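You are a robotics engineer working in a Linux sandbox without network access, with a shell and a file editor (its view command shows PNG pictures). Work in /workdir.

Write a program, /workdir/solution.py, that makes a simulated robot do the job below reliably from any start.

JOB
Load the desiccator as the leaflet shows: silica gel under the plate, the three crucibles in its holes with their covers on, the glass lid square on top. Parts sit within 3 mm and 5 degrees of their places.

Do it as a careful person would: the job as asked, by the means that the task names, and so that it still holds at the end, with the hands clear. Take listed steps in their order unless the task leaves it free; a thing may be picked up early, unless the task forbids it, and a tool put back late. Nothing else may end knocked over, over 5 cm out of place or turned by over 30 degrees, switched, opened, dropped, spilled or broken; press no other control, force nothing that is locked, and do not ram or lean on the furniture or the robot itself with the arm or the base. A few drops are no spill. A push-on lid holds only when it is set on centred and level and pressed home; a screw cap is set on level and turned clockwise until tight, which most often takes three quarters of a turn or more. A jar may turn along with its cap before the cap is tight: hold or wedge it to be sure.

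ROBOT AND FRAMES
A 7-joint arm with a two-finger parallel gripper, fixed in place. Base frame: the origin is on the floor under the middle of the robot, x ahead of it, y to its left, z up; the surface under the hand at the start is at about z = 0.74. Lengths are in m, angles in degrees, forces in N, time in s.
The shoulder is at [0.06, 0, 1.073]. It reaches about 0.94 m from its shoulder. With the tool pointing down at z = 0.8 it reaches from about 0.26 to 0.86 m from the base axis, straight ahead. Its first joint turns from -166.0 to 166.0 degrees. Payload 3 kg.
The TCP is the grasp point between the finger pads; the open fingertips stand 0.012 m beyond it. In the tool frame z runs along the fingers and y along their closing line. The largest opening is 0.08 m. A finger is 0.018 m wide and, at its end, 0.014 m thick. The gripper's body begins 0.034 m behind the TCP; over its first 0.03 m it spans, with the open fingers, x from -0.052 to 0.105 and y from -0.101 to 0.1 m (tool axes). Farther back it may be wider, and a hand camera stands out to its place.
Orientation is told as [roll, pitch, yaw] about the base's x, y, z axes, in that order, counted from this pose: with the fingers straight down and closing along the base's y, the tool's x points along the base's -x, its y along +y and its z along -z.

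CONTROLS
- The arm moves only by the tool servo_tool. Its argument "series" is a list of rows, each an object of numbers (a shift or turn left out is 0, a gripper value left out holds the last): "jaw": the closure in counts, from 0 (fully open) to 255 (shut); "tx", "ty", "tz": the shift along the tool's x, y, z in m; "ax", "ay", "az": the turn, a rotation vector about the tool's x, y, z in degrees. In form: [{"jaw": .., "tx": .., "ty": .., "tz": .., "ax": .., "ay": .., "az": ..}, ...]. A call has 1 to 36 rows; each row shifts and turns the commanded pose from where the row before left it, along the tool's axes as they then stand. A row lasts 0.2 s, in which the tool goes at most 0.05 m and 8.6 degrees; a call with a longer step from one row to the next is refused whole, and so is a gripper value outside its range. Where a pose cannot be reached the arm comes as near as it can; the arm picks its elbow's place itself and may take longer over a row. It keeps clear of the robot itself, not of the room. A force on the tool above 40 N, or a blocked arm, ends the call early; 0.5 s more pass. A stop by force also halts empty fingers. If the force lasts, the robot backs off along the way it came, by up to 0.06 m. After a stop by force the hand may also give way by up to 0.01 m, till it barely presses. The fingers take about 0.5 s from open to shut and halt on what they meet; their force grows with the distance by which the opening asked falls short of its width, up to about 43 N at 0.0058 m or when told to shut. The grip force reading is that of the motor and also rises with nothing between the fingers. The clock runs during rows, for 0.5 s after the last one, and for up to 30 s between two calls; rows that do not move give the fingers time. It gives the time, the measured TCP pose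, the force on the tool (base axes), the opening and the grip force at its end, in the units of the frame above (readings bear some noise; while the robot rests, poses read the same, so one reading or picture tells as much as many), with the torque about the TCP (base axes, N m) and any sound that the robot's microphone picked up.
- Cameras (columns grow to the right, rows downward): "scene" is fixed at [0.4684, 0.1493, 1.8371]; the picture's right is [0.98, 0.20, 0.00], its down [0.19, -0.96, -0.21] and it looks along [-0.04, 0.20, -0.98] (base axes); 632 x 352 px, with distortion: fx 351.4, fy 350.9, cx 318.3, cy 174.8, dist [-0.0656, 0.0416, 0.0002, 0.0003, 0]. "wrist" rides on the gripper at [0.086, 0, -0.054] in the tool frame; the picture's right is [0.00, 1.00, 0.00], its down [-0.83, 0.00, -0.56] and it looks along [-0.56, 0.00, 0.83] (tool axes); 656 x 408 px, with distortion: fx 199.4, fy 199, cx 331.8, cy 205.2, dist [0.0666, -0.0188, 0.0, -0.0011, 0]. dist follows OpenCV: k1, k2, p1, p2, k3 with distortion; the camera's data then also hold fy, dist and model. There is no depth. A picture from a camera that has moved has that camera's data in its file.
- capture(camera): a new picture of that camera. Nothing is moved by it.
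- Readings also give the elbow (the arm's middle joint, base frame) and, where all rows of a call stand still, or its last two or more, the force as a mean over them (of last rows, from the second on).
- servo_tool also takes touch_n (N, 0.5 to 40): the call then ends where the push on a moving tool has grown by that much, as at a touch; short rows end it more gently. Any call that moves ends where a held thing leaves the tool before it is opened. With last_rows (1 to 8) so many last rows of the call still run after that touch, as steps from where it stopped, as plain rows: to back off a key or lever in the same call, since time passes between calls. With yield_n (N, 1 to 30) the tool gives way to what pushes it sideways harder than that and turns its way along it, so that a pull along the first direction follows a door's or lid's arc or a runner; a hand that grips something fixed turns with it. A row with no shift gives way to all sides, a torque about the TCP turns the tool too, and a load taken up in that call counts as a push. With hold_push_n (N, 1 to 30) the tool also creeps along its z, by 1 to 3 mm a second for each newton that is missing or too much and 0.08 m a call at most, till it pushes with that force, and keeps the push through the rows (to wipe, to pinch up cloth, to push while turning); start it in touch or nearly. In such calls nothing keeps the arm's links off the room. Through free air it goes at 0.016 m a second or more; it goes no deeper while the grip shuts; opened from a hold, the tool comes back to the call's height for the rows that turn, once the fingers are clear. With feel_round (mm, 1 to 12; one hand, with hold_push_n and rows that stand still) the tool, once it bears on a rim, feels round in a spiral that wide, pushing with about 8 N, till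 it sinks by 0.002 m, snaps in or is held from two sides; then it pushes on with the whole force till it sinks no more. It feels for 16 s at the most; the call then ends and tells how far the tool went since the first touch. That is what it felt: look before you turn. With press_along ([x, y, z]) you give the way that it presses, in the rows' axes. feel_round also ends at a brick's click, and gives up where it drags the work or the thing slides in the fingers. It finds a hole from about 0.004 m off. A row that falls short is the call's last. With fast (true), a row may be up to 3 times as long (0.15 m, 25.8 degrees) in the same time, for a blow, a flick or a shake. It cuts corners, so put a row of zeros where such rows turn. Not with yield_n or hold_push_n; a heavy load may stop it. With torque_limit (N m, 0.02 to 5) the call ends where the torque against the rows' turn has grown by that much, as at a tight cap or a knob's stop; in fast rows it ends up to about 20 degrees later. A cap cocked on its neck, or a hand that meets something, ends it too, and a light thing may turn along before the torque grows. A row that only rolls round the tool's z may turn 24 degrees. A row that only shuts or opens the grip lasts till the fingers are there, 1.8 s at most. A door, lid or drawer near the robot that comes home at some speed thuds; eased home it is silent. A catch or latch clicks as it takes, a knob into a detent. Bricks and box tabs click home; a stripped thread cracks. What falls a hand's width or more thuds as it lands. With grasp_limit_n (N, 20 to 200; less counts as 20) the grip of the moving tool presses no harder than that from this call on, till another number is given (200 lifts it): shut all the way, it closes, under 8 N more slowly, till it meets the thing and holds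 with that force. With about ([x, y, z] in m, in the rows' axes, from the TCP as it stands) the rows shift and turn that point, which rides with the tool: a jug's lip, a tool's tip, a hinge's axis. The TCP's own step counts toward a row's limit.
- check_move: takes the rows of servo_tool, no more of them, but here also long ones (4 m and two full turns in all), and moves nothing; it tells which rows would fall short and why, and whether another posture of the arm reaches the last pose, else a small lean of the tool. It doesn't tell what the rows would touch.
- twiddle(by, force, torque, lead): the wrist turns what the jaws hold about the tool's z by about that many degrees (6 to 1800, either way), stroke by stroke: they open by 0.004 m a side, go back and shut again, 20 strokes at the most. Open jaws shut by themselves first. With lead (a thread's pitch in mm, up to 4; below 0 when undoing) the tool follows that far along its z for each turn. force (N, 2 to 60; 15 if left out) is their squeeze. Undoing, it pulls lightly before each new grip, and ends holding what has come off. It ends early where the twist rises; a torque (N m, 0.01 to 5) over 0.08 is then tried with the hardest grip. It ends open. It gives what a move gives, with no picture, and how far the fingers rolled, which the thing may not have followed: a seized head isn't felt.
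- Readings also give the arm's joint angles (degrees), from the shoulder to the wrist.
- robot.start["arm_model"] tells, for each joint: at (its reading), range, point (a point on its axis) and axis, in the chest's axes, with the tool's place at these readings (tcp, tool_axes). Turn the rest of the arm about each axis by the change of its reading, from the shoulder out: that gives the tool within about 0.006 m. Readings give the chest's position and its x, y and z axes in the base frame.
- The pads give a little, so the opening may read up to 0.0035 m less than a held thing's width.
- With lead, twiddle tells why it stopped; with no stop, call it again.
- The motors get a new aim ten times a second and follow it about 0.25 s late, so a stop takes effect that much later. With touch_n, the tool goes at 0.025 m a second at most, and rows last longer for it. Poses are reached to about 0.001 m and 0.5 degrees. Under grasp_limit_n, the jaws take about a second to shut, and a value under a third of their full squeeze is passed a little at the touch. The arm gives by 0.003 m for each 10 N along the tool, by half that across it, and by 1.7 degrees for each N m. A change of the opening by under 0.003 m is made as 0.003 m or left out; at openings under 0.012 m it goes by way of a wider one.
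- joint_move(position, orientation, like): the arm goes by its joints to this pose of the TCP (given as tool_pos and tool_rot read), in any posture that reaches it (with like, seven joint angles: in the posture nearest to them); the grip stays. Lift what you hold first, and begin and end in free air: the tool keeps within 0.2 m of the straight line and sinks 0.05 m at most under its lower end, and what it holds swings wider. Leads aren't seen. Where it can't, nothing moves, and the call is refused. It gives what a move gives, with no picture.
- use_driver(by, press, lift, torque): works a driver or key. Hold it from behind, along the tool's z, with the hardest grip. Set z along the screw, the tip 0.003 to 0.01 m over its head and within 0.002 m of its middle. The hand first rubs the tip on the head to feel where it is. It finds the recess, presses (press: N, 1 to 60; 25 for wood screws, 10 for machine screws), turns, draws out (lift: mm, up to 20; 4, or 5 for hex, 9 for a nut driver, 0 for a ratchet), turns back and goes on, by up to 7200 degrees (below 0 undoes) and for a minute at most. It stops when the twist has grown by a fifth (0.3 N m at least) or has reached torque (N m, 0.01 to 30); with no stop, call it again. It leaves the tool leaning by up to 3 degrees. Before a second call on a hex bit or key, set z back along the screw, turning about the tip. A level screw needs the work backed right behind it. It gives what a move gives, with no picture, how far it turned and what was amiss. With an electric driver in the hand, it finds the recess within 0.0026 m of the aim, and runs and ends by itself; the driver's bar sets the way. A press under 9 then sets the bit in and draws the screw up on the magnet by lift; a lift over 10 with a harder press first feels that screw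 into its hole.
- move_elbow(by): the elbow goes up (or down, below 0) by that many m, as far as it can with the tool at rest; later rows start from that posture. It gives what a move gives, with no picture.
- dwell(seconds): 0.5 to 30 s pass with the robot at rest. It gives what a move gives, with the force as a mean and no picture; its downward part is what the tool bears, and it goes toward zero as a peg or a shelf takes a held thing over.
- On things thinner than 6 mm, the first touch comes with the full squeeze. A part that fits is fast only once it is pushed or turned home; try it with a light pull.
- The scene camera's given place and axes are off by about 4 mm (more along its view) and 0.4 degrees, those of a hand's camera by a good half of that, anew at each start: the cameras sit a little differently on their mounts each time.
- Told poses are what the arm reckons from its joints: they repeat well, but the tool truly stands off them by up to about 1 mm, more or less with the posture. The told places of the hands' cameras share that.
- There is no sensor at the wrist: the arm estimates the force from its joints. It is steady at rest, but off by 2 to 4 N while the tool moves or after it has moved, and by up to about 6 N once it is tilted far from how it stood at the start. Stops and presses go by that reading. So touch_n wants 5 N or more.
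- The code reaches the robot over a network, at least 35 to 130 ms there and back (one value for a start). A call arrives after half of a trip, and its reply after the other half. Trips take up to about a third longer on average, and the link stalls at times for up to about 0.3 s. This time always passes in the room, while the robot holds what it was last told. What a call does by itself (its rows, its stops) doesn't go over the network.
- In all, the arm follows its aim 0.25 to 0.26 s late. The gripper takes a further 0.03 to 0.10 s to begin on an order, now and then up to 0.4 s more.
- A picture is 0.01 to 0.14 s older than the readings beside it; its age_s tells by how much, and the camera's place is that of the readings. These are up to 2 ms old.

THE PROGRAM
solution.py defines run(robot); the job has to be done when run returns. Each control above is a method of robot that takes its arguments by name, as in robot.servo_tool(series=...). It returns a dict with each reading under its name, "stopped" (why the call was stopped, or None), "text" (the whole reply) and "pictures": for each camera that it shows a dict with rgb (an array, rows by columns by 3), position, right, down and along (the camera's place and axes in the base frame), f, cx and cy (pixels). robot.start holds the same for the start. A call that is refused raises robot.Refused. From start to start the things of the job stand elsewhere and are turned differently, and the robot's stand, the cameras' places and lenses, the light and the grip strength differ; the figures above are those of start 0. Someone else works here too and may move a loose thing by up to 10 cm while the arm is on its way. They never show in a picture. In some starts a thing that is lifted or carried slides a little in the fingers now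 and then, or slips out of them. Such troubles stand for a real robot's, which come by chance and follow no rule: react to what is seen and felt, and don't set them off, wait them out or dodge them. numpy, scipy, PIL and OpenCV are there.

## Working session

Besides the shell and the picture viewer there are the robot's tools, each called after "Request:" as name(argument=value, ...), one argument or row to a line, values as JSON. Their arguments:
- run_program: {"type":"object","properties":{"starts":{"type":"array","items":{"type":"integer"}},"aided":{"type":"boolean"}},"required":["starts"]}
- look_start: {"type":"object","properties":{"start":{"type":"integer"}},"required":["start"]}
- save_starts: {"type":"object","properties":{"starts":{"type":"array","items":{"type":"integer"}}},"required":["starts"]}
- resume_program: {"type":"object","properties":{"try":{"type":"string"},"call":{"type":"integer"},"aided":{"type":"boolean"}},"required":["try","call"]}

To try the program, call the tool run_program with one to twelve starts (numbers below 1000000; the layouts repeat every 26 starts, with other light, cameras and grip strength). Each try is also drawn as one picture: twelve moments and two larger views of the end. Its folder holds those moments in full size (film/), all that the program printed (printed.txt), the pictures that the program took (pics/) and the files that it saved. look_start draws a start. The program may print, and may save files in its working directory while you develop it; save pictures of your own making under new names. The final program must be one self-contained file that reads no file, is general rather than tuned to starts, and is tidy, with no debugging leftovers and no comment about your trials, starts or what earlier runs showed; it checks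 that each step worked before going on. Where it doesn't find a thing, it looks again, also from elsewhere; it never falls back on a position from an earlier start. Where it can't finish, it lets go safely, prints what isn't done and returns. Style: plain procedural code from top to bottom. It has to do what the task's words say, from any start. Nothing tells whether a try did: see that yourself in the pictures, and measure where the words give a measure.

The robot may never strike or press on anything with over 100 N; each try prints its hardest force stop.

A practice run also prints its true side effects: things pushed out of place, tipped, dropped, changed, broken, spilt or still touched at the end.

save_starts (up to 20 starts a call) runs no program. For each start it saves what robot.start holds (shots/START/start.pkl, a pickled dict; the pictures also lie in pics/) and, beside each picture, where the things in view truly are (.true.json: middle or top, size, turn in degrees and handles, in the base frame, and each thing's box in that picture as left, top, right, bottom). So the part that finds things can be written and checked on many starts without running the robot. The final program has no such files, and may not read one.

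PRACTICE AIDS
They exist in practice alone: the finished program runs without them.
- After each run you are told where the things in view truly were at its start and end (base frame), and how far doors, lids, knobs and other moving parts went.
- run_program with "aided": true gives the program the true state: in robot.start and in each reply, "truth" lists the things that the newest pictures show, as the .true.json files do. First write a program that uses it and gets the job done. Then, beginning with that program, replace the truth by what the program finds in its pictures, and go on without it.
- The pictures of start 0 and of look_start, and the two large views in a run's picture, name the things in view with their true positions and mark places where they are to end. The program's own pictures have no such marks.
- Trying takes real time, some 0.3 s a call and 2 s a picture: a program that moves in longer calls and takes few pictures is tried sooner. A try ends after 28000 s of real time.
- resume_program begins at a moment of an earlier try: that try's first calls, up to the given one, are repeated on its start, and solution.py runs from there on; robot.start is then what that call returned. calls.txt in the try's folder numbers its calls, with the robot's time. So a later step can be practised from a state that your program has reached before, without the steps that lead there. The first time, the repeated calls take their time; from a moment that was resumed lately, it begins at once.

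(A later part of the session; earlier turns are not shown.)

```bash
cd /workdir; ls dev runs; cat dev/a_head.py dev/b_motion.py
```

```text
dev:
a_head.py
aid1.py
b_motion.py
c_vision.py
cal0.npy
cals.pkl
d_find.py
e1.py
e2.py
e3.py
e4.py
lib.py
m1.py
m2.py
mot.py
sheet.py
t_cal.py
t_dim.py
t_held.py
t_loc.py
t_sur.py
v.py
vis0.py

runs:
003_start0
004_start0
005_start0
006_start0
007_start0
008_start10
008_start11
008_start14
008_start15
008_start19
008_start21
008_start23
008_start3
008_start7
008_start8
009_start7
"""Load a desiccator: silica gel can, plate, three crucibles, their covers, glass lid."""
import cv2
import numpy as np
from scipy.optimize import least_squares
from scipy.spatial.transform import Rotation

# ---------------------------------------------------------------- dimensions (m)
# A part's frame has its origin in the middle of its foot, with z along its axis.

TABLE = 0.74
TRAY_FLOOR = 0.004
TRAY_RIM = 0.010
BOWL_FLOOR = 0.006
BOWL_LEDGE = 0.046
BOWL_RIM = 0.086
BOWL_INSIDE = 0.0755
PLATE_TOP = 0.005
HOLE_RADIUS = 0.0146
HOLE_OFFSET = 0.039
CRUCIBLE_SINK = 0.017       # how far a crucible's foot lies under the plate's top
COVER_SINK = 0.006          # how far a cover's plug reaches into its crucible

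# Upright cylinders (radius, bottom, top) that enclose each part.
SOLIDS = {
    "bowl": [(0.090, 0.0, 0.086)],
    "can": [(0.028, 0.0, 0.030)],
    "plate": [(0.073, 0.0, 0.006), (0.0075, 0.0, 0.052)],
    "crucible": [(0.020, 0.0, 0.040)],
    "cover": [(0.022, 0.0, 0.009), (0.006, 0.0, 0.022)],
    "lid": [(0.090, 0.0, 0.007), (0.078, 0.0, 0.025), (0.058, 0.0, 0.042), (0.035, 0.0, 0.050),
            (0.017, 0.0, 0.078)],
}

# Profiles as corners (radius, height) in mm, from the foot outwards, up and back in. With each
# corner: the sign of the brightness step going outwards (0: either, None: not used) where its circle
# is an outline, where it is a crease, and along the outline of the wall that leads to the next corner.
PROFILES = {
    "can": [(27.6, 0.8, -1, None, -1), (27.6, 29.7, -1, None, None)],
    "plate": [(72.9, 0, None, None, None), (72.9, 4.7, -1, None, None), (7, 4.7, None, 1, 0),
              (7, 50.5, None, None, None), (6, 51.5, 0, None, None)],
    "crucible": [(10.2, 0, 0, None, 0), (19.9, 40, -1, -1, None), (17.7, 40, 1, 1, None),
                 (8, 3, None, None, None)],
    "cover": [(15, 0, None, None, None), (16, 6, None, None, None), (21.8, 6, None, None, None),
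              (21.8, 8.9, -1, -1, None), (6, 8.9, None, None, 0), (6, 21.2, None, None, None),
              (5.3, 22.4, 0, 0, None)],
    "bowl": [(89.3, 78, None, None, None), (89.3, 86, 0, 0, None), (76.4, 86, 1, 1, None),
             (74.4, 46, None, None, None)],
    "lid": [(89.6, 0, 0, None, None), (89.6, 6.1, 0, None, None), (79.5, 6.1, None, 0, None),
            (11, 50, None, None, None), (11, 58, None, None, None), (16.8, 62, 0, None, 0),
            (16.8, 74, 0, 0, None), (12.9, 78, 0, 0, None)],
}
GLASS = ("bowl", "lid")
COUNTS = {"plate": 1, "bowl": 1, "lid": 1, "can": 1, "crucible": 3, "cover": 3}

# Height of the TCP over the part's foot, width there, opening to come with, to let go with, squeeze.
GRIPS = {
    "can": dict(height=0.034, width=0.056, opening=0.078, release=0.066, force=200),
    "plate": dict(height=0.044, width=0.015, opening=0.050, release=0.035, force=200),
    "crucible": dict(height=0.042, width=0.040, opening=0.056, release=0.047, force=25),
    "cover": dict(height=0.0235, width=0.012, opening=0.034, release=0.022, force=25),
    "lid": dict(height=0.071, width=0.034, opening=0.070, release=0.055, force=200),
}

UP = np.array([0.0, 0.0, 1.0])
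TOOL_DOWN = np.diag([-1.0, 1.0, -1.0])
FULL_OPENING = 0.08
ARM_SPAN = 0.7165           # usable distance from the shoulder to the wrist
WRIST_BACK, WRIST_ASIDE = 0.207, 0.088
SWIVEL_RANGE = (-105.0, 195.0)

TILE = 0.1                  # side of the squares in which the table is searched

state = {}


# ---------------------------------------------------------------- moving the arm

def turn(vector):
    return Rotation.from_rotvec(vector).as_matrix()


def direction(degrees):
    return np.array([np.cos(np.radians(degrees)), np.sin(np.radians(degrees)), 0.0])


def bearing(point):
    """Direction from the shoulder to a point, in degrees."""
    offset = np.asarray(point)[:2] - state["shoulder"][:2]
    return np.degrees(np.arctan2(offset[1], offset[0]))


def tool_axes(point, swivel=0.0, lean=0.0):
    """Tool axes at a point. With swivel 0 the camera is on the robot's side of the fingers;
    with a positive lean the fingers point away from the camera's side."""
    angles = [0.0, -lean, bearing(point) + swivel]
    return Rotation.from_euler("xyz", angles, degrees=True).as_matrix() @ TOOL_DOWN


def swivel_of(point, axes):
    heading = np.degrees(np.arctan2(axes[1, 1], axes[0, 1])) - 90.0
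    return (heading - bearing(point) + 135.0) % 360.0 - 135.0


def reachable(point, axes):
    along = axes[:, 2]
    flange = point - WRIST_BACK * along - state["shoulder"]
    depth = flange @ along
    aside = np.linalg.norm(flange - depth * along) - WRIST_ASIDE
    return 0.25 < np.hypot(depth, aside) < ARM_SPAN


def take_reading(reply):
    state["reply"] = reply
    state["point"] = np.array(reply["tool_pos"], float)
    state["axes"] = Rotation.from_euler("xyz", reply["tool_rot"], degrees=True).as_matrix() @ TOOL_DOWN
    state["width"] = reply["grip_width"]


def rows_to(start, start_axes, goal, goal_axes, step):
    """Rows along a straight line; the wrist swivels the way that its last joint allows."""
    first, last = swivel_of(start, start_axes), swivel_of(goal, goal_axes)
    sweep = np.radians(last - first + bearing(goal) - bearing(start))
    rest = Rotation.from_matrix(start_axes.T @ turn(-sweep * UP) @ goal_axes).as_rotvec()
    count = int(np.ceil(max(np.linalg.norm(goal - start) / step, 1e-6,
                            np.degrees(np.hypot(sweep, np.linalg.norm(rest))) / 7.0)))
    rows, axes = [], start_axes
    for k in range(1, count + 1):
        following = turn(sweep * k / count * UP) @ start_axes @ turn(rest * k / count)
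        shift = axes.T @ (goal - start) / count
        angles = np.degrees(Rotation.from_matrix(axes.T @ following).as_rotvec())
        rows.append(dict(zip(("tx", "ty", "tz", "ax", "ay", "az"), map(float, [*shift, *angles]))))
        axes = following
    return rows


def move(goal, axes=None, step=0.03, touch=None, opening=None):
    """Move the TCP in a straight line. Returns False if the move was stopped on its way."""
    goal = np.asarray(goal, float)
    axes = state["axes"] if axes is None else axes
    rows = rows_to(state["point"], state["axes"], goal, axes, step) + [{"tz": 0.0}]
    if opening is not None:
        rows[0]["jaw"] = jaw_counts(opening)
    options = {} if touch is None else {"touch_n": touch}
    for first in range(0, len(rows), 36):
        take_reading(state["robot"].servo_tool(series=rows[first:first + 36], **options))
        if state["reply"]["stopped"]:
            return False
    return True


def jaw_counts(opening):
    return int(round(255 * (1.0 - np.clip(opening / FULL_OPENING, 0.0, 1.0))))


def set_jaws(opening, force=200):
    rows = [{"jaw": jaw_counts(opening)}, {"tz": 0.0}]
    take_reading(state["robot"].servo_tool(series=rows, grasp_limit_n=force))


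def rise(height, step=0.03):
    """Go up to a height, drawing in towards the robot where the arm would be too short."""
    goal = np.array([*state["point"][:2], max(height, state["point"][2])])
    for _ in range(10):
        if reachable(goal, state["axes"]):
            break
        goal -= 0.002 * direction(bearing(goal))
    return goal[2] < state["point"][2] + 0.001 or move(goal, step=step)


def travel(goal, axes, height, opening=None, step=0.03):
    """Go up to a clear height, across, and down to the goal."""
    over = np.array([*goal[:2], max(height, goal[2])])
    done = rise(height, step) and move(over, axes, step, opening=opening)
    return done and (over[2] < goal[2] + 0.001 or move(goal, axes, step))


# ---------------------------------------------------------------- choosing a grip

def box_points(xs, ys, zs):
    spans = [np.linspace(a, b, 2 + int(abs(b - a) / 0.008)) for a, b in (xs, ys, zs)]
    return np.stack(np.meshgrid(*spans), -1).reshape(-1, 3)


def hand_points(opening):
    """Points that fill the fingers, the hand's body and its camera, in the tool frame."""
    half = opening / 2
    boxes = [((-0.021, 0.021), (-0.102, 0.102), (-0.040, -0.034)),
             ((-0.030, 0.030), (-0.102, 0.102), (-0.064, -0.060)),
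             ((-0.052, -0.045), (-0.022, 0.022), (-0.052, -0.044)),
             ((0.070, 0.105), (-0.022, 0.022), (-0.060, -0.050))]
    for side in (-1, 1):
        boxes.append(((-0.009, 0.009), (side * half, side * (half + 0.014)), (-0.006, 0.012)))
        boxes.append(((-0.010, 0.010), (side * half, side * (half + 0.020)), (-0.020, -0.014)))
        boxes.append(((-0.010, 0.010), (side * half, side * (half + 0.026)), (-0.034, -0.028)))
    return np.vstack([box_points(*box) for box in boxes])


def clearance(points, others):
    """Least distance from points to the table and to the other parts."""
    least = points[:, 2].min() - TABLE - TRAY_RIM + 0.004
    for other in others:
        apart = np.linalg.norm(points[:, :2] - other["foot"][:2], axis=1)
        above = points[:, 2] - other["foot"][2]
        for radius, _, top in SOLIDS[other["kind"]]:
            aside = apart - radius
            if other["kind"] == "bowl":
                aside = np.maximum(aside, BOWL_INSIDE - apart)
            gaps = np.hypot(np.maximum(aside, 0), np.maximum(above - top, 0))
            least = min(least, gaps.min())
    return least


def best_swivel(point, lean, opening, others, preferred=0.0):
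    """The best (cost, swivel) at which the hand can stand at a point, or None."""
    hand = hand_points(opening)
    choices = []
    for swivel in np.arange(SWIVEL_RANGE[0], SWIVEL_RANGE[1] + 1, 7.5):
        axes = tool_axes(point, swivel, lean)
        if reachable(point, axes):
            gap = clearance(point + hand @ axes.T, others)
            if gap > 0.002:
                choices.append((0.03 / min(gap, 0.015) - 2.0 + abs(swivel - preferred) / 60.0, swivel))
    return min(choices, default=None)
```

```bash
cd /workdir; cat dev/c_vision.py dev/d_find.py
```

```text
# ---------------------------------------------------------------- the hand's camera

def camera_pose(view, error=None):
    """Place and axes of the camera for a view, corrected for the error of its mount."""
    error = state["mount_error"] if error is None else error
    return view["told_place"] + view["told_axes"] @ error[:3], view["told_axes"] @ turn(error[3:])


def project(view, points, error=None):
    eye, axes = camera_pose(view, error)
    local = (points - eye) @ axes
    depth = np.maximum(local[..., 2], 0.002)
    x, y = local[..., 0] / depth, local[..., 1] / depth
    k1, k2, p1, p2, k3 = view["dist"]
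    r2 = np.minimum(x * x + y * y, 4.0)
    gain = 1 + r2 * (k1 + r2 * (k2 + r2 * k3))
    u = x * gain + 2 * p1 * x * y + p2 * (r2 + 2 * x * x)
    v = y * gain + p1 * (r2 + 2 * y * y) + 2 * p2 * x * y
    return np.stack([u, v], -1) * view["focal"] + view["centre"]


def sample(image, pixels):
    """Image values at a two-dimensional array of pixels; zero outside of the picture."""
    return cv2.remap(image, pixels.astype(np.float32), None, cv2.INTER_LINEAR)


def make_view(picture, point, axes, opening):
    """A picture with its lens, its brightness and orange images, their edges, and what the hand hides."""
    told_axes = np.array([picture["right"], picture["down"], picture["along"]], float).T
    view = dict(told_place=np.array(picture["position"], float),
                told_axes=Rotation.from_matrix(told_axes).as_matrix(),
                focal=np.array([picture["f"], picture.get("fy", picture["f"])]),
                centre=np.array([picture["cx"], picture["cy"]]) - 0.5,
                dist=picture.get("dist", np.zeros(5)), point=point, axes=axes)
    rgb = picture["rgb"].astype(np.float32)
    rgb *= 140.0 / np.percentile(rgb, 70)
    view["rgb"] = rgb
    for name, mix, blur, faint in (("light", (0.75, 0.15, 0.1), 0.7, 1.2), ("orange", (1, 0, -1), 0.9, 3.0)):
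        image = cv2.GaussianBlur(rgb @ np.float32(mix), (0, 0), blur)
        slope = np.dstack([cv2.Sobel(image, cv2.CV_32F, 1, 0), cv2.Sobel(image, cv2.CV_32F, 0, 1)]) / 8
        steep = np.linalg.norm(slope, axis=2, keepdims=True)
        floor = max(faint, 1.8 * float(np.median(steep)))
        view[name] = dict(image=image, edges=slope / np.sqrt(steep ** 2 + floor ** 2), floor=floor)
    free = np.zeros(rgb.shape[:2], np.uint8)
    free[4:-4, 4:-4] = 1
    half = opening / 2
    hidden = [box_points((-0.02, 0.022), (y, y + 0.05), (-0.05, -0.032)) for y in (-0.1, -0.05, 0.0, 0.05)]
    for side in (-1, 1):
        pad = box_points((-0.0095, 0.0095), (side * half, side * (half + 0.013)), (-0.008, 0.0125))
        root = box_points((-0.011, 0.011), (side * (half + 0.008), side * (half + 0.024)), (-0.034, -0.02))
        hidden += [pad, np.vstack([pad[pad[:, 2] < 0], root])]
    for solid in hidden:
        corners = np.clip(project(view, point + solid @ axes.T), -2000, 2000)
        cv2.fillConvexPoly(free, cv2.convexHull(np.round(corners).astype(np.int32)), 0)
    view["free"] = cv2.erode(free, np.ones((5, 5), np.uint8)).astype(np.float32)
    return view


def look():
    """Take a picture with the hand's camera. Its place also steadies the reading of the tool's pose."""
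    picture = state["robot"].capture(camera="wrist")["pictures"]["wrist"]
    place = np.array(picture["position"], float)
    axes = np.array([picture["right"], picture["down"], picture["along"]], float).T
    mounts = state["mounts"]
    mounts.append((axes.T @ (state["point"] - place), axes.T @ state["axes"]))
    state["point"] = place + axes @ np.median([m[0] for m in mounts], axis=0)
    state["axes"] = Rotation.from_matrix(axes @ np.median([m[1] for m in mounts], axis=0)).as_matrix()
    return make_view(picture, state["point"], state["axes"], state["width"])


# ---------------------------------------------------------------- outlines of the parts

def new_part(kind, foot, axes=None):
    return dict(kind=kind, foot=np.array(foot, float), axes=np.eye(3) if axes is None else axes)


def to_base(part, local):
    return part["foot"] + np.asarray(local) @ part["axes"].T


def tilt_of(part):
    return np.degrees(np.arccos(np.clip(part["axes"][2, 2], -1.0, 1.0)))


def hole_places():
    return np.array([HOLE_OFFSET * direction(120 * k) + PLATE_TOP * UP for k in range(3)])


def corners_of(kind):
    corners = np.array([row[:2] for row in PROFILES[kind]], float) / 1000
    return np.vstack([[0.0, corners[0, 1]], corners, [0.0, corners[-1, 1]]])


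def hidden_by(part, points, eye):
    """Which points have some of a part between them and the eye."""
    start = (points - part["foot"]) @ part["axes"]
    ray = (eye - part["foot"]) @ part["axes"] - start
    ray /= np.linalg.norm(ray, axis=1, keepdims=True)
    climb = np.where(np.abs(ray[:, 2]) < 1e-6, 1e-6, ray[:, 2])
    corners = corners_of(part["kind"])
    hidden = np.zeros(len(points), bool)
    for (r0, z0), (r1, z1) in zip(corners, corners[1:]):
        if z1 - z0 < 0.001 or (part["kind"] in GLASS and max(r0, r1) > 0.02):
            continue
        ends = np.stack([z0 + 0.0002 - start[:, 2], z1 - 0.0002 - start[:, 2]]) / climb
        first, last = np.maximum(ends.min(0), 0.001), np.minimum(ends.max(0), 0.2)
        lengths = first + (last - first) * np.linspace(0, 1, 16)[:, None]
        passed = start + lengths[..., None] * ray
        wall = r0 + (r1 - r0) * (passed[..., 2] - z0) / (z1 - z0)
        hidden |= (last > first) & (np.hypot(passed[..., 0], passed[..., 1]) < wall - 0.0003).any(0)
    return hidden


def outline(view, part, others=(), spacing=2.5, with_holes=True):
    """The edge points of a part that a view should show: in the part's frame, in the picture,
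    their outward normals there, and the sign of the brightness step along these."""
    kind = part["kind"]
    eye = camera_pose(view)[0]
    local_eye = (eye - part["foot"]) @ part["axes"]
    pitch = spacing * max(np.linalg.norm(local_eye), 0.05) / view["focal"][0]
    corners = corners_of(kind)
    pieces = []

    def circle(radius):
        angles = np.linspace(0, 2 * np.pi, int(np.clip(2 * np.pi * radius / pitch, 12, 150)), endpoint=False)
        outward = np.stack([np.cos(angles), np.sin(angles), 0 * angles], -1)
        return outward, np.cross(UP, outward)

    def add(points, along, outward, sign, chosen):
        if sign is not None:
            pieces.append(np.hstack([points, along, outward, np.full((len(points), 1), sign)])[chosen])

    for k, (_, _, as_outline, as_crease, as_wall) in enumerate(PROFILES[kind], 1):
        (radius, height), before, after = corners[k], corners[k] - corners[k - 1], corners[k + 1] - corners[k]
        outward, along = circle(radius)
        points = radius * outward + height * UP
        faces = [((local_eye - points) * (dz * outward - dr * UP)).sum(1) > 0 for dr, dz in (before, after)]
        add(points, along, outward, as_outline, faces[0] != faces[1])
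        add(points, along, outward, as_crease, faces[0] & faces[1])
        if as_wall is not None:
            edge_on = (radius + after[0] / after[1] * (local_eye[2] - height)) / np.hypot(*local_eye[:2])
            share = np.linspace(0.1, 0.9, int(np.clip(after[1] / pitch, 3, 20)))[:, None]
            for side in (-1, 1) if abs(edge_on) < 1 else ():
                angle = np.arctan2(local_eye[1], local_eye[0]) + side * np.arccos(edge_on)
                outward = direction(np.degrees(angle)) + 0 * share
                along = after[0] * outward + after[1] * UP
                add(radius * outward + height * UP + share * along, along / np.linalg.norm(after),
                    outward, as_wall, share[:, 0] > 0)
    if kind == "plate" and with_holes:
        outward, along = circle(HOLE_RADIUS)
        for middle in hole_places():
            add(middle + HOLE_RADIUS * outward, along, outward, 1, outward @ (local_eye - middle) > 0)
    table = np.vstack(pieces)
    points = to_base(part, table[:, :3])
    pixels = project(view, points)
    along, outward = (project(view, points + 1e-4 * table[:, k:k + 3] @ part["axes"].T) - pixels for k in (3, 6))
    normals = along[:, ::-1] * [1, -1] / (np.linalg.norm(along, axis=1, keepdims=True) + 1e-12)
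    normals *= np.where((normals * outward).sum(1) < 0, -1, 1)[:, None]
    shown = ~hidden_by(part, points, eye)
    for other in others:
        if other is not part and np.linalg.norm(other["foot"] - part["foot"]) < 0.25:
            shown &= ~hidden_by(other, points, eye)
    return table[shown, :3], pixels[shown], normals[shown], table[shown, 9]


def channel(view, part):
    return view["orange" if part["kind"] == "can" else "light"]


def agreement(view, part, pixels, normals, signs):
    """For rows of outline pixels: the sum of their agreement with the picture's edges (1 for a
    clear edge, 0 for chance), and how many of them are in sight."""
    free = sample(view["free"], pixels)
    edges = sample(channel(view, part)["edges"], pixels)
    across = edges[..., 0] * normals[:, 0] + edges[..., 1] * normals[:, 1]
    along = edges[..., 0] * normals[:, 1] - edges[..., 1] * normals[:, 0]
    score = np.where(signs == 0, across ** 2 - along ** 2, signs * across * np.abs(across))
    return (score * free).sum(1), free.sum(1)


def match(view, part, others=()):
    """How well a part's outline agrees with a view, from about 0 to 1."""
    _, pixels, normals, signs = outline(view, part, others)
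    if len(pixels) < 8:
        return 0.0
    total, seen = agreement(view, part, pixels[None], normals, signs)
    return float(total[0] / max(seen[0], 0.4 * len(pixels), 20))


def shifted_matches(views, part, shifts, others=(), with_holes=True):
    """The match of a part in several views for each of many small shifts of it."""
    total, weight = np.zeros(len(shifts)), np.zeros(len(shifts))
    for view in views:
        local, pixels, normals, signs = outline(view, part, others, with_holes=with_holes)
        every = slice(None, None, 1 + len(local) // 100)
        local, pixels, normals, signs = local[every], pixels[every], normals[every], signs[every]
        if len(local) < 8:
            continue
        points = to_base(part, local)
        slopes = np.stack([project(view, points + 0.001 * step) - pixels for step in np.eye(3)]) / 0.001
        moved = np.float32(pixels) + np.tensordot(np.float32(shifts), np.float32(slopes), 1)
        moved += np.float32(project(view, points[0] + shifts) - moved[:, 0])[:, None]
        score, seen = agreement(view, part, moved, np.float32(normals), np.float32(signs))
        total += score / len(local)
        weight += seen / len(local)
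    return total / np.maximum(weight, 0.5 + 0.2 * (len(views) - 1))


def grid(reach, step, axes=((1, 0, 0), (0, 1, 0))):
    """Shifts that cover a square along two axes."""
    span = np.arange(-round(reach / step), round(reach / step) + 1) * step
    return np.stack(np.meshgrid(span, span), -1).reshape(-1, 2) @ np.array(axes, float)


def edge_points(view, part, others, reach):
    """Where the picture's edges lie near a part's outline: (points of the part, pixels, normals, weights)."""
    local, pixels, normals, signs = outline(view, part, others)
    if not len(local):
        return local, pixels, normals, signs
    image = channel(view, part)
    steps = np.arange(-reach - 1, reach + 1.01, 0.5)
    lines = pixels[:, None] + steps[:, None] * normals[:, None]
    aside = (normals[:, ::-1] * [1, -1])[:, None]
    profile = np.mean([sample(image["image"], lines + k * aside) for k in (-1, 0, 1)], axis=0)
    slope = profile[:, 2:] - profile[:, :-2]
    slope = np.where(signs[:, None] == 0, np.abs(slope), signs[:, None] * slope)
    inner = slope[:, 1:-1]
    peaks = (inner >= slope[:, :-2]) & (inner >= slope[:, 2:])
    best = np.argmax(inner * peaks * np.exp(-(steps[2:-2] / reach) ** 2), axis=1) + 1
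    rows = np.arange(len(local))
    before, peak, after = (slope[rows, best + k] for k in (-1, 0, 1))
    offset = steps[best + 1] + 0.25 * (before - after) / np.minimum(before - 2 * peak + after, -1e-6)
    good = peaks[rows, best - 1] & (peak > 0.8 * image["floor"]) & (sample(view["free"], pixels[None])[0] > 0.99)
    weights = peak / np.hypot(peak, 2.5 * image["floor"])
    weights /= 0.3 * np.sqrt(max(good.sum(), 20) / 20)
    return local[good], (pixels + offset[:, None] * normals)[good], normals[good], weights[good]


def misfit(view, part, edges, error=None):
    """Distances of edge points from a part's outline, weighted, with large ones played down."""
    local, pixels, normals, weights = edges
    gaps = ((project(view, to_base(part, local), error) - pixels) * normals).sum(1)
    return weights * 0.4 * np.arcsinh(gaps / 0.4)


def changed(part, change):
    """The part shifted by change[:3] and turned by change[3:] about its foot (base axes)."""
    return new_part(part["kind"], part["foot"] + change[:3], turn(change[3:]) @ part["axes"])


def pose_gap(part, expected, spread, frame=np.eye(3), pivot=0.0):
    """How far a part's pose is from an expected one, in units of the spread (m and degrees along the
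    frame's axes); the shift is that of the point on its axis at the pivot's height."""
    shift = to_base(part, pivot * UP) - to_base(expected, pivot * UP)
    angles = np.degrees(Rotation.from_matrix(part["axes"] @ expected["axes"].T).as_rotvec())
    return np.concatenate([shift @ frame, angles @ frame]) / spread


def refine(view, part, others, prior, reaches=(3.0, 2.0, 1.5)):
    """Fit a part's pose to the edges near its outline; prior(part) gives the gaps to what is expected."""
    for reach in reaches:
        edges = edge_points(view, part, others, reach)
        if len(edges[0]) < 8:
            break

        def gaps(change):
            trial = changed(part, change)
            return np.concatenate([misfit(view, trial, edges), prior(trial)])

        fit = least_squares(gaps, np.zeros(6), x_scale=[0.001] * 3 + [0.02] * 3, method="lm", max_nfev=120)
        part = changed(part, fit.x)
    return part


def turn_to_holes(views, plate, others=()):
    """The plate turned about its axis so that its holes lie on those in the views."""
    trials = [changed(plate, np.array([0, 0, 0, *(plate["axes"][:, 2] * np.radians(angle))]))
              for angle in np.arange(-60, 60, 2.5)]
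    return max(trials, key=lambda trial: sum(match(view, trial, others) for view in views))


def locate(view, part, others=(), reach=0.008, rise_spread=0.0015, tilt_spread=0.3):
    """Find a standing part near where it is expected. Returns it and its match."""
    others = [other for other in others if other is not part]
    shifts = grid(reach, max(0.001, reach / 14))
    start = new_part(part["kind"], part["foot"] + shifts[np.argmax(shifted_matches([view], part, shifts, others))],
                     part["axes"])
    spread = np.array([0.02, 0.02, rise_spread, tilt_spread, tilt_spread, 10.0])
    found = refine(view, start, others, lambda trial: pose_gap(trial, part, spread))
    return found, match(view, found, others)


# ---------------------------------------------------------------- finding the parts

def solve_mount(sightings, parts):
    """Fit the camera's mount error and the parts' poses to sightings (view, index of the part, pose
    in that view alone). Returns the parts and each sighting's typical misfit."""
    edges = [edge_points(view, seen, (), 2.0) for view, _, seen in sightings]
    mount_spread = np.array([0.0025] * 3 + [np.radians(0.3)] * 3)
    spreads = {"plate": np.array([0.05, 0.05, 0.002, 0.5, 0.5, 20.0]),
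               "bowl": np.array([0.05, 0.05, 0.0002, 0.2, 0.2, 1.0])}

    def unpack(values):
        return [changed(part, values[6 * k + 6:6 * k + 12]) for k, part in enumerate(parts)]

    def misfits(values):
        trials = unpack(values)
        return [misfit(view, trials[k], found, values[:6]) for (view, k, _), found in zip(sightings, edges)]

    def gaps(values):
        priors = [pose_gap(trial, part, spreads[part["kind"]]) for trial, part in zip(unpack(values), parts)]
        return np.concatenate(misfits(values) + priors + [values[:6] / mount_spread])

    start = np.concatenate([state["mount_error"], np.zeros(6 * len(parts))])
    fit = least_squares(gaps, start, x_scale=([0.001] * 3 + [0.005] * 3) * (1 + len(parts)))
    state["mount_error"] = fit.x[:6]
    return unpack(fit.x), [np.median(np.abs(m / found[3])) for m, found in zip(misfits(fit.x), edges)]


def footprint(part):
    return SOLIDS[part["kind"]][0][0]


def overlaps(part, others):
    """Whether a part would stand where one of the others does."""
    return any(np.linalg.norm(part["foot"][:2] - other["foot"][:2]) < footprint(part) + footprint(other) - 0.006
               for other in others)


def search(views, kind, tiles, others):
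    """Upright parts of a kind on the table within square tiles, as (match, part), the best first."""
    shifts = grid(TILE / 2, 0.0025)
    side = int(round(np.sqrt(len(shifts))))
    found = []
    for tile in tiles:
        part = new_part(kind, [tile[0], tile[1], TABLE + (0.0 if kind == "bowl" else TRAY_FLOOR * 0.75)])
        scores = shifted_matches(views, part, shifts, with_holes=False).reshape(side, side)
        peaks = (scores >= cv2.dilate(scores, np.ones((9, 9)))) & (scores > 0.2)
        found += [(scores.flat[k], new_part(kind, part["foot"] + shifts[k])) for k in np.flatnonzero(peaks)]
    chosen = []
    for score, part in sorted(found, key=lambda entry: -entry[0]):
        if not overlaps(part, list(others) + [entry[1] for entry in chosen]):
            chosen.append((score, part))
    return chosen


def tiles_seen(views):
    """Middles of the tiles of the table's plane that are in some view and about within reach."""
    tiles = state["shoulder"] * [1, 1, 0] + TABLE * UP + grid(1.0, TILE)
    distance = np.linalg.norm(tiles[:, :2] - state["shoulder"][:2], axis=1)
    tiles = tiles[(distance > 0.3) & (distance < 1.02)]
    seen = np.zeros(len(tiles), bool)
    for view in views:
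        eye, axes = camera_pose(view)
        ahead = (tiles - eye) @ axes[:, 2] > 0.5 * np.linalg.norm(tiles - eye, axis=1)
        seen |= ahead & (sample(view["free"], project(view, tiles)[None])[0] > 0.5)
    return tiles[seen]


def held_pose(view, expected, others=()):
    """The pose of a part in the fingers, which may have slid or swung a little. Returns it and its match."""
    axes = view["axes"]
    pivot = float((view["point"] - expected["foot"]) @ expected["axes"][:, 2])
    shifts = grid(0.010, 0.001, (axes[:, 0], axes[:, 2]))
    costs = (np.linalg.norm(shifts, axis=1) / 0.010) ** 2 * 0.06
    trials = []
    for angle in np.arange(-20, 21, 4):
        swing = turn(axes[:, 1] * np.radians(angle))
        part = new_part(expected["kind"], view["point"] + swing @ (expected["foot"] - view["point"]),
                        swing @ expected["axes"])
        scores = shifted_matches([view], part, shifts, others) - costs - 0.06 * (angle / 20) ** 2
        trials.append((scores.max(), new_part(part["kind"], part["foot"] + shifts[np.argmax(scores)], part["axes"])))
    spread = np.array([0.003, 0.001, 0.003, 3.0, 8.0, 10.0])
    found = refine(view, max(trials, key=lambda trial: trial[0])[1], others,
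                   lambda trial: pose_gap(trial, expected, spread, axes, pivot))
    return found, match(view, found, others)
```

```bash
cd /workdir; cat dev/aid1.py dev/lib.py dev/t_held.py dev/t_sur.py dev/t_loc.py dev/sheet.py dev/t_cal.py
```

```text
import pickle
REC=[]
LOG=open('log.txt','w')
def print(*a): LOG.write(' '.join(map(str,a)).replace(': the force on the tool changed by as much as was asked; the commanded pose now lies on the row\'s line, as far along as the tool got','')+'\n'); LOG.flush()
def snap(tag,cam='wrist'):
    r=state['robot'].capture(camera=cam)
    REC.append(dict(tag=tag,pic=r['pictures'][cam],r={k:v for k,v in state['reply'].items() if k!='pictures'},truth=r['truth']))
    return r['truth']
def kind(x): return x['name'].split()[-1]
def mk(x):
    k=kind(x); return dict(kind=k,foot=np.array(x['centre'])-UP*x['size'][2]/2,yaw=x['yaw'],tilt=x['tilt'])
def relook(part,tag):
    c=[mk(x) for x in snap(tag) if kind(x)==part['kind']]
    if not c: print('   not seen',tag); return 0
    b=min(c,key=lambda q:np.linalg.norm(q['foot']-part['foot'])); d=np.linalg.norm(b['foot']-part['foot'])
    if d>0.003: print('   MOVED',tag,part['foot'],b['foot'],b['tilt'])
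    part.update(b); return d
def held(part,tag):
    c=[mk(x) for x in snap(tag) if kind(x)==part['kind']]
    if not c: print('   not seen',tag); return None
    b=min(c,key=lambda q:np.linalg.norm(q['foot']-state['point']))
    off=b['foot']-state['point']
    r=state['reply']
    print('  ',tag,'held',np.round(off*1000),'tilt',b['tilt'],'w',r['grip_width'],r['grip_force'],'F',r['force'],r['stopped'],[l for l in r['text'].split('\n') if 'sound' in l or 'hear' in l],'t',r['t'])
    part.update(b)
    return off
def carry(part,goalf,parts,tag,can=False):
    g=GRIPS[part['kind']]; others=[p for p in parts if p is not part]
    for attempt in range(3):
        plan=[]
        for lean in (0,5,10,15,-10,-15,-20,-25,-30,-35,-40):
            h=g['height']-(0.012 if part['kind']=='can' and not can else 0)
            a=best_swivel(part['foot']+UP*h,lean,g['opening'],others,0 if lean>=0 else 180)
            b=best_swivel(goalf()+UP*(h+(0.018 if can else 0)),lean,g['release'],others,0 if lean>=0 else 180)
            if a and b: plan.append((a[0]+b[0]+abs(lean)/3,lean,a[1],b[1]))
        if not plan: print('no plan',tag); return False
        _,lean,s1,s2=min(plan); print(tag,'plan',lean,s1,s2)
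        p=part['foot']+UP*h; A=tool_axes(p,s1,lean)
        travel(p+UP*0.05,A,0.90,g['opening'])
        if relook(part,tag+' hover')>0.01: continue
        p=part['foot']+UP*h
        ok=move(p,A,0.005,touch=7)
        if relook(part,tag+' down')>0.004 or not ok: print('   stop',state['reply']['stopped']); continue
        set_jaws(0,g['force']); held(part,tag+' shut')
        move(state['point']+UP*0.03,step=0.015); held(part,tag+' lifted')
        goal=goalf(); B=tool_axes(goal,s2,lean)
        top=TABLE+0.112+h+(0.0 if part['kind']!='lid' else 0.01)
        ok=travel(np.array([*goal[:2],top]),B,top); off=held(part,tag+' over')
        if state['width']<0.005 or off is None or np.linalg.norm(off)>0.1: print('LOST'); continue
        goal=goalf()
        mid=max(goal[2]+0.02,TABLE+0.092 if part['kind']=='plate' else 0)
        move(np.array([*goal[:2],mid])-off,B,0.015); off=held(part,tag+' near')
        end=goal-off-UP*0.003
        if can: end[2]=TABLE+BOWL_RIM-0.034+0.0015
        ok=move(end,B,0.003,touch=6); held(part,tag+' set')
        set_jaws(g['release']); rise(state['point'][2]+0.05,0.015); relook(part,tag+' after')
        print('   result',np.round((part['foot']-goal)*1000),part['tilt'],part['yaw'])
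        return True
def run(robot):
    state['robot']=robot; take_reading(robot.start); state['shoulder']=np.array([0.06,0,1.073])
    try: job(robot)
    finally: pickle.dump(REC,open('views.pkl','wb'))
def job(robot):
    REC.append(dict(tag='scene',pic=robot.start['pictures']['scene'],truth=robot.start['truth']))
    parts=[]
    def add(tr):
        for x in tr:
            if kind(x) in SOLIDS and not any(p['kind']==kind(x) and np.linalg.norm(p['foot']-mk(x)['foot'])<0.02 for p in parts): parts.append(mk(x))
            if kind(x)=='leaflet': print(x)
    add(robot.start['truth'])
    for az in (-10,25,60):
        p=state['shoulder']*[1,1,0]+0.56*direction(az)+UP*1.08
        move(p,tool_axes(p,0,-10)); add(snap('survey'))
    P=lambda k:[p for p in parts if p['kind']==k]
    plate,bowl,can,lid=P('plate')[0],P('bowl')[0],P('can')[0],P('lid')[0]
    for sw,z,back in ((0,0.17,0.06),(-90,0.12,-0.02),(0,0.085,0),(90,0.12,0.02),(180,0.11,-0.03)):
        p=plate['foot']+UP*z; p=p-back*direction(bearing(p)+sw); travel(p,tool_axes(p,sw),0.84); relook(plate,'calib')
    p=bowl['foot']+UP*0.17; travel(p,tool_axes(p),0.91); relook(bowl,'bowl')
    p=can['foot']+UP*0.034
    if not best_swivel(p,0,0.078,[q for q in parts if q is not can]):
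        cr=sorted(P('crucible'),key=lambda q:bearing(q['foot'])); cv=min(P('cover'),key=lambda q:np.linalg.norm(q['foot']-cr[0]['foot'])); spot=cv['foot']+1.15*(cr[0]['foot']-cr[1]['foot'])
        carry(can,lambda:spot,parts,'stage')
    carry(can,lambda:bowl['foot']+UP*BOWL_FLOOR,parts,'can',True)
    carry(plate,lambda:bowl['foot']+UP*BOWL_LEDGE,parts,'plate')
    for k,c in enumerate(P('crucible')[:3]):
        carry(c,lambda:plate['foot']+HOLE_OFFSET*direction(plate['yaw']+90+120*k)+UP*(PLATE_TOP-CRUCIBLE_SINK),parts,'crucible%d'%k)
    for k,c in enumerate(P('cover')[:3]):
        carry(c,lambda:P('crucible')[k]['foot']+UP*(0.04-COVER_SINK),parts,'cover%d'%k)
    carry(lid,lambda:bowl['foot']+UP*BOWL_RIM,parts,'lid')
    snap('end'); snap('end','scene')
import pickle,glob,sys,time,os
for f in ('a_head','b_motion','c_vision','d_find'):
    if os.path.exists(f'/workdir/dev/{f}.py'): exec(open(f'/workdir/dev/{f}.py').read())
state['shoulder']=np.array([0.06,0,1.073]); state['mount_error']=np.zeros(6)
def tk(x): return x['name'].split()[-1]
def tpart(x):
    return dict(new_part(tk(x),np.array(x['centre'])-UP*x['size'][2]/2,turn(UP*np.radians(x['yaw']+90))),tilt=x['tilt'])
def tparts(o): return [tpart(x) for x in o['truth'] if tk(x) in PROFILES]
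def load(run):
    D=pickle.load(open(run+'/views.pkl','rb')); D=[o for o in D if 'r' in o and o['pic']['rgb'].shape[1]==656]
    M=[]
    for o in D:
        take_reading(o['r']); p=o['pic']; A=np.array([p['right'],p['down'],p['along']]).T
        M.append((A.T@(state['point']-p['position']),A.T@state['axes'])); o['A']=A
    m0=np.median([m[0] for m in M],0); m1=np.median([m[1] for m in M],0)
    for o in D: o['point']=o['pic']['position']+o['A']@m0; o['axes']=Rotation.from_matrix(o['A']@m1).as_matrix()
    return D
def vw(o): return make_view(o['pic'],o['point'],o['axes'],o['r']['grip_width'])
def draw(o,v,parts,others=(),s=3,box=None):
    im=cv2.resize(o['pic']['rgb'][...,::-1],None,fx=s,fy=s,interpolation=cv2.INTER_CUBIC).copy()
    fr=cv2.resize(v['free'],None,fx=s,fy=s,interpolation=0); im[cv2.morphologyEx(fr,cv2.MORPH_GRADIENT,np.ones((2,2)))>0]=(255,0,0)
    for p in parts:
        _,px,n,sg=outline(v,p,others)
        for q,g in zip(px,sg): cv2.circle(im,tuple(np.round((q+0.5)*s-0.5).astype(int).tolist()),1,{-1:(0,0,255),0:(0,200,255),1:(0,255,0)}[int(g)],-1)
    if box:
        c=project(v,to_base(parts[0],UP*SOLIDS[parts[0]['kind']][-1][2]/2))*s; h=box//2
        im=np.pad(im,((h,h),(h,h),(0,0))); c=np.clip(c,0,[656*s-1,408*s-1]).astype(int); im=im[c[1]:c[1]+box,c[0]:c[0]+box].copy()
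    return im
def sheet(ims,n,f='view/a.png'):
    ims=list(ims)
    while len(ims)%n: ims.append(ims[0]*0)
    cv2.imwrite(f,np.vstack([np.hstack(ims[k:k+n]) for k in range(0,len(ims),n)]))
exec(open('/workdir/dev/lib.py').read())
import collections
cals=pickle.load(open('dev/cals.pkl','rb')); E=collections.defaultdict(list); t0=time.time()
rng=np.random.default_rng(0)
for run in cals:
    D=load(run); state['mount_error']=cals[run]
    for o in D:
        w=o['tag'].split()
        if len(w)<2 or w[1] not in('lifted','over','near') or w[0][-1] in '2': continue
        k=w[0].rstrip('012').replace('stage','can'); T=tparts(o); c=[p for p in T if p['kind']==k]
        if not c: continue
        t=min(c,key=lambda p:np.linalg.norm(p['foot']-o['point']))
        if t['tilt']>2 or np.linalg.norm(t['foot']-o['point'])>GRIPS[k]['height']+0.01: continue
        v=vw(o); g=new_part(k,t['foot']+o['axes']@(rng.uniform(-.004,.004,3)*[1,0,1]),t['axes'])
        f,m=held_pose(v,g)
        h=SOLIDS[k][-1][2]/2
        e=(to_base(f,UP*h)-to_base(t,UP*h))*1000; A=tool_axes(o['point'],swivel_of(o['point'],o['axes']))
        ta=np.degrees(f['axes'][:,2]@A)
        E[k,w[1]].append([*(e@A)[:2],e[2],ta[0],ta[1],m])
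np.set_printoptions(precision=2,suppress=True,linewidth=200)
for k,e in sorted(E.items()): e=np.array(e); print(k,len(e),'mean',e.mean(0),'sd',e.std(0)[:5],'minmatch %.2f'%e[:,5].min())
print(time.time()-t0)
exec(open('/workdir/dev/lib.py').read())
cals=pickle.load(open('dev/cals.pkl','rb'))
for run in cals:
    D=load(run); t0=time.time(); O=[o for o in D if o['tag']=='survey']; T=sum([tparts(o) for o in O],[]); got=[]; out=[]
    for k,n in COUNTS.items():
        state['mount_error']=np.zeros(6) if k in('plate','bowl') else cals[run]
        V=[vw(o) for o in O]; tl=tiles_seen(V)
        c=search(V,k,tl,got); got+=[p for _,p in c[:n]]
        out.append(k[:3]+' '+' '.join('%.2f(%d)'%(s,1000*min([np.linalg.norm(p['foot'][:2]-t['foot'][:2]) for t in T if t['kind']==k]+[9])) for s,p in c[:n])+' /%.2f'%(c[n][0] if len(c)>n else 0))
    print(run[9:],' '.join(out),len(tl),round(time.time()-t0))
exec(open('/workdir/dev/lib.py').read())
import collections
cals=pickle.load(open('dev/cals.pkl','rb')); E=collections.defaultdict(list); ims={}
rng=np.random.default_rng(0)
for run in cals:
    D=load(run); state['mount_error']=cals[run]
    for o in D:
        w=o['tag'].split()
        if len(w)<2 or w[1] not in('hover','down','after'): continue
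        k=w[0].rstrip('012').replace('stage','can'); T=tparts(o); c=[p for p in T if p['kind']==k]
        if not c: continue
        t=min(c,key=lambda p:np.linalg.norm(p['foot'][:2]-o['point'][:2]))
        if t['tilt']>10 or np.linalg.norm(t['foot'][:2]-o['point'][:2])>0.02: continue
        v=vw(o); g=new_part(k,t['foot']+[*rng.uniform(-.004,.004,2),0],t['axes'])
        f,m=locate(v,g,[p for p in T if p is not t],rise_spread=0.004,tilt_spread=6)
        if t['tilt']>2: print(run[5:],o['tag'],t['tilt'],round(tilt_of(f),1),round(m,2),end=' | '); continue
        h=SOLIDS[k][-1][2]/2
        e=(to_base(f,UP*h)-to_base(t,UP*h))*1000; A=tool_axes(o['point'],swivel_of(o['point'],o['axes']))
        ta=np.degrees(f['axes'][:,2]@A)
        E[k,w[1]].append([*(e@A)[:2],e[2],ta[0],ta[1],m])
        if run.endswith('start15') and w[1]!='down': ims[k,w[1]]=draw(o,v,[f],T,s=3 if k in('can','cover','crucible') else 1.5,box=310)
print()
np.set_printoptions(precision=2,suppress=True,linewidth=200)
for k,e in sorted(E.items()): e=np.array(e); print(k,len(e),'mean',e.mean(0),'sd',e.std(0)[:5],'minmatch %.2f'%e[:,5].min())
sheet(ims.values(),5)
import sys,pickle,cv2,numpy as np
D=pickle.load(open(sys.argv[1]+'/views.pkl','rb'))
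ims=[]
for t in sys.argv[2:]:
    t,_,n=t.partition('#')
    o=D[int(t)] if t.isdigit() else [o for o in D if o['tag']==t][int(n or 0)]
    im=o['pic']['rgb'][20:390,136:526,::-1].copy(); cv2.putText(im,t+' '+o['tag'] if t.isdigit() else t,(4,14),0,0.5,(0,0,255)); ims.append(im)
while len(ims)%4: ims.append(ims[0]*0)
cv2.imwrite('view/a.png',np.vstack([np.hstack(ims[k:k+4]) for k in range(0,len(ims),4)]))
exec(open('/workdir/dev/lib.py').read())
cals={}
for run in sorted(glob.glob('runs/00[78]_*')):
    D=load(run); state['mount_error']=np.zeros(6); t=time.time()
    O=[o for o in D if o['tag'] in('calib','bowl')]
    P=[[p for p in tparts(O[0]) if p['kind']=='plate'][0],[p for p in tparts(O[-1]) if p['kind']=='bowl'][0]]
    V=[vw(o) for o in O]; Q=P
    for it in range(2):
        S=[];q=[]
        for o,v in zip(O,V):
            k=int(o['tag']=='bowl'); f,m=locate(v,Q[k],reach=0.012,rise_spread=0.004,tilt_spread=0.7); S.append((v,k,f)); q.append(m)
        Q,res=solve_mount(S,P)
    e=state['mount_error']; cals[run]=e
    print(run[5:],np.round(e[:3]*1000,1),np.round(np.degrees(e[3:]),2),'res',np.round(res,2),'m',np.round(q,2),'pl',np.round((Q[0]['foot']-P[0]['foot'])*1000,1),'bw',np.round((Q[1]['foot']-P[1]['foot'])*1000,1),round(time.time()-t,1))
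pickle.dump(cals,open('dev/cals.pkl','wb'))
```

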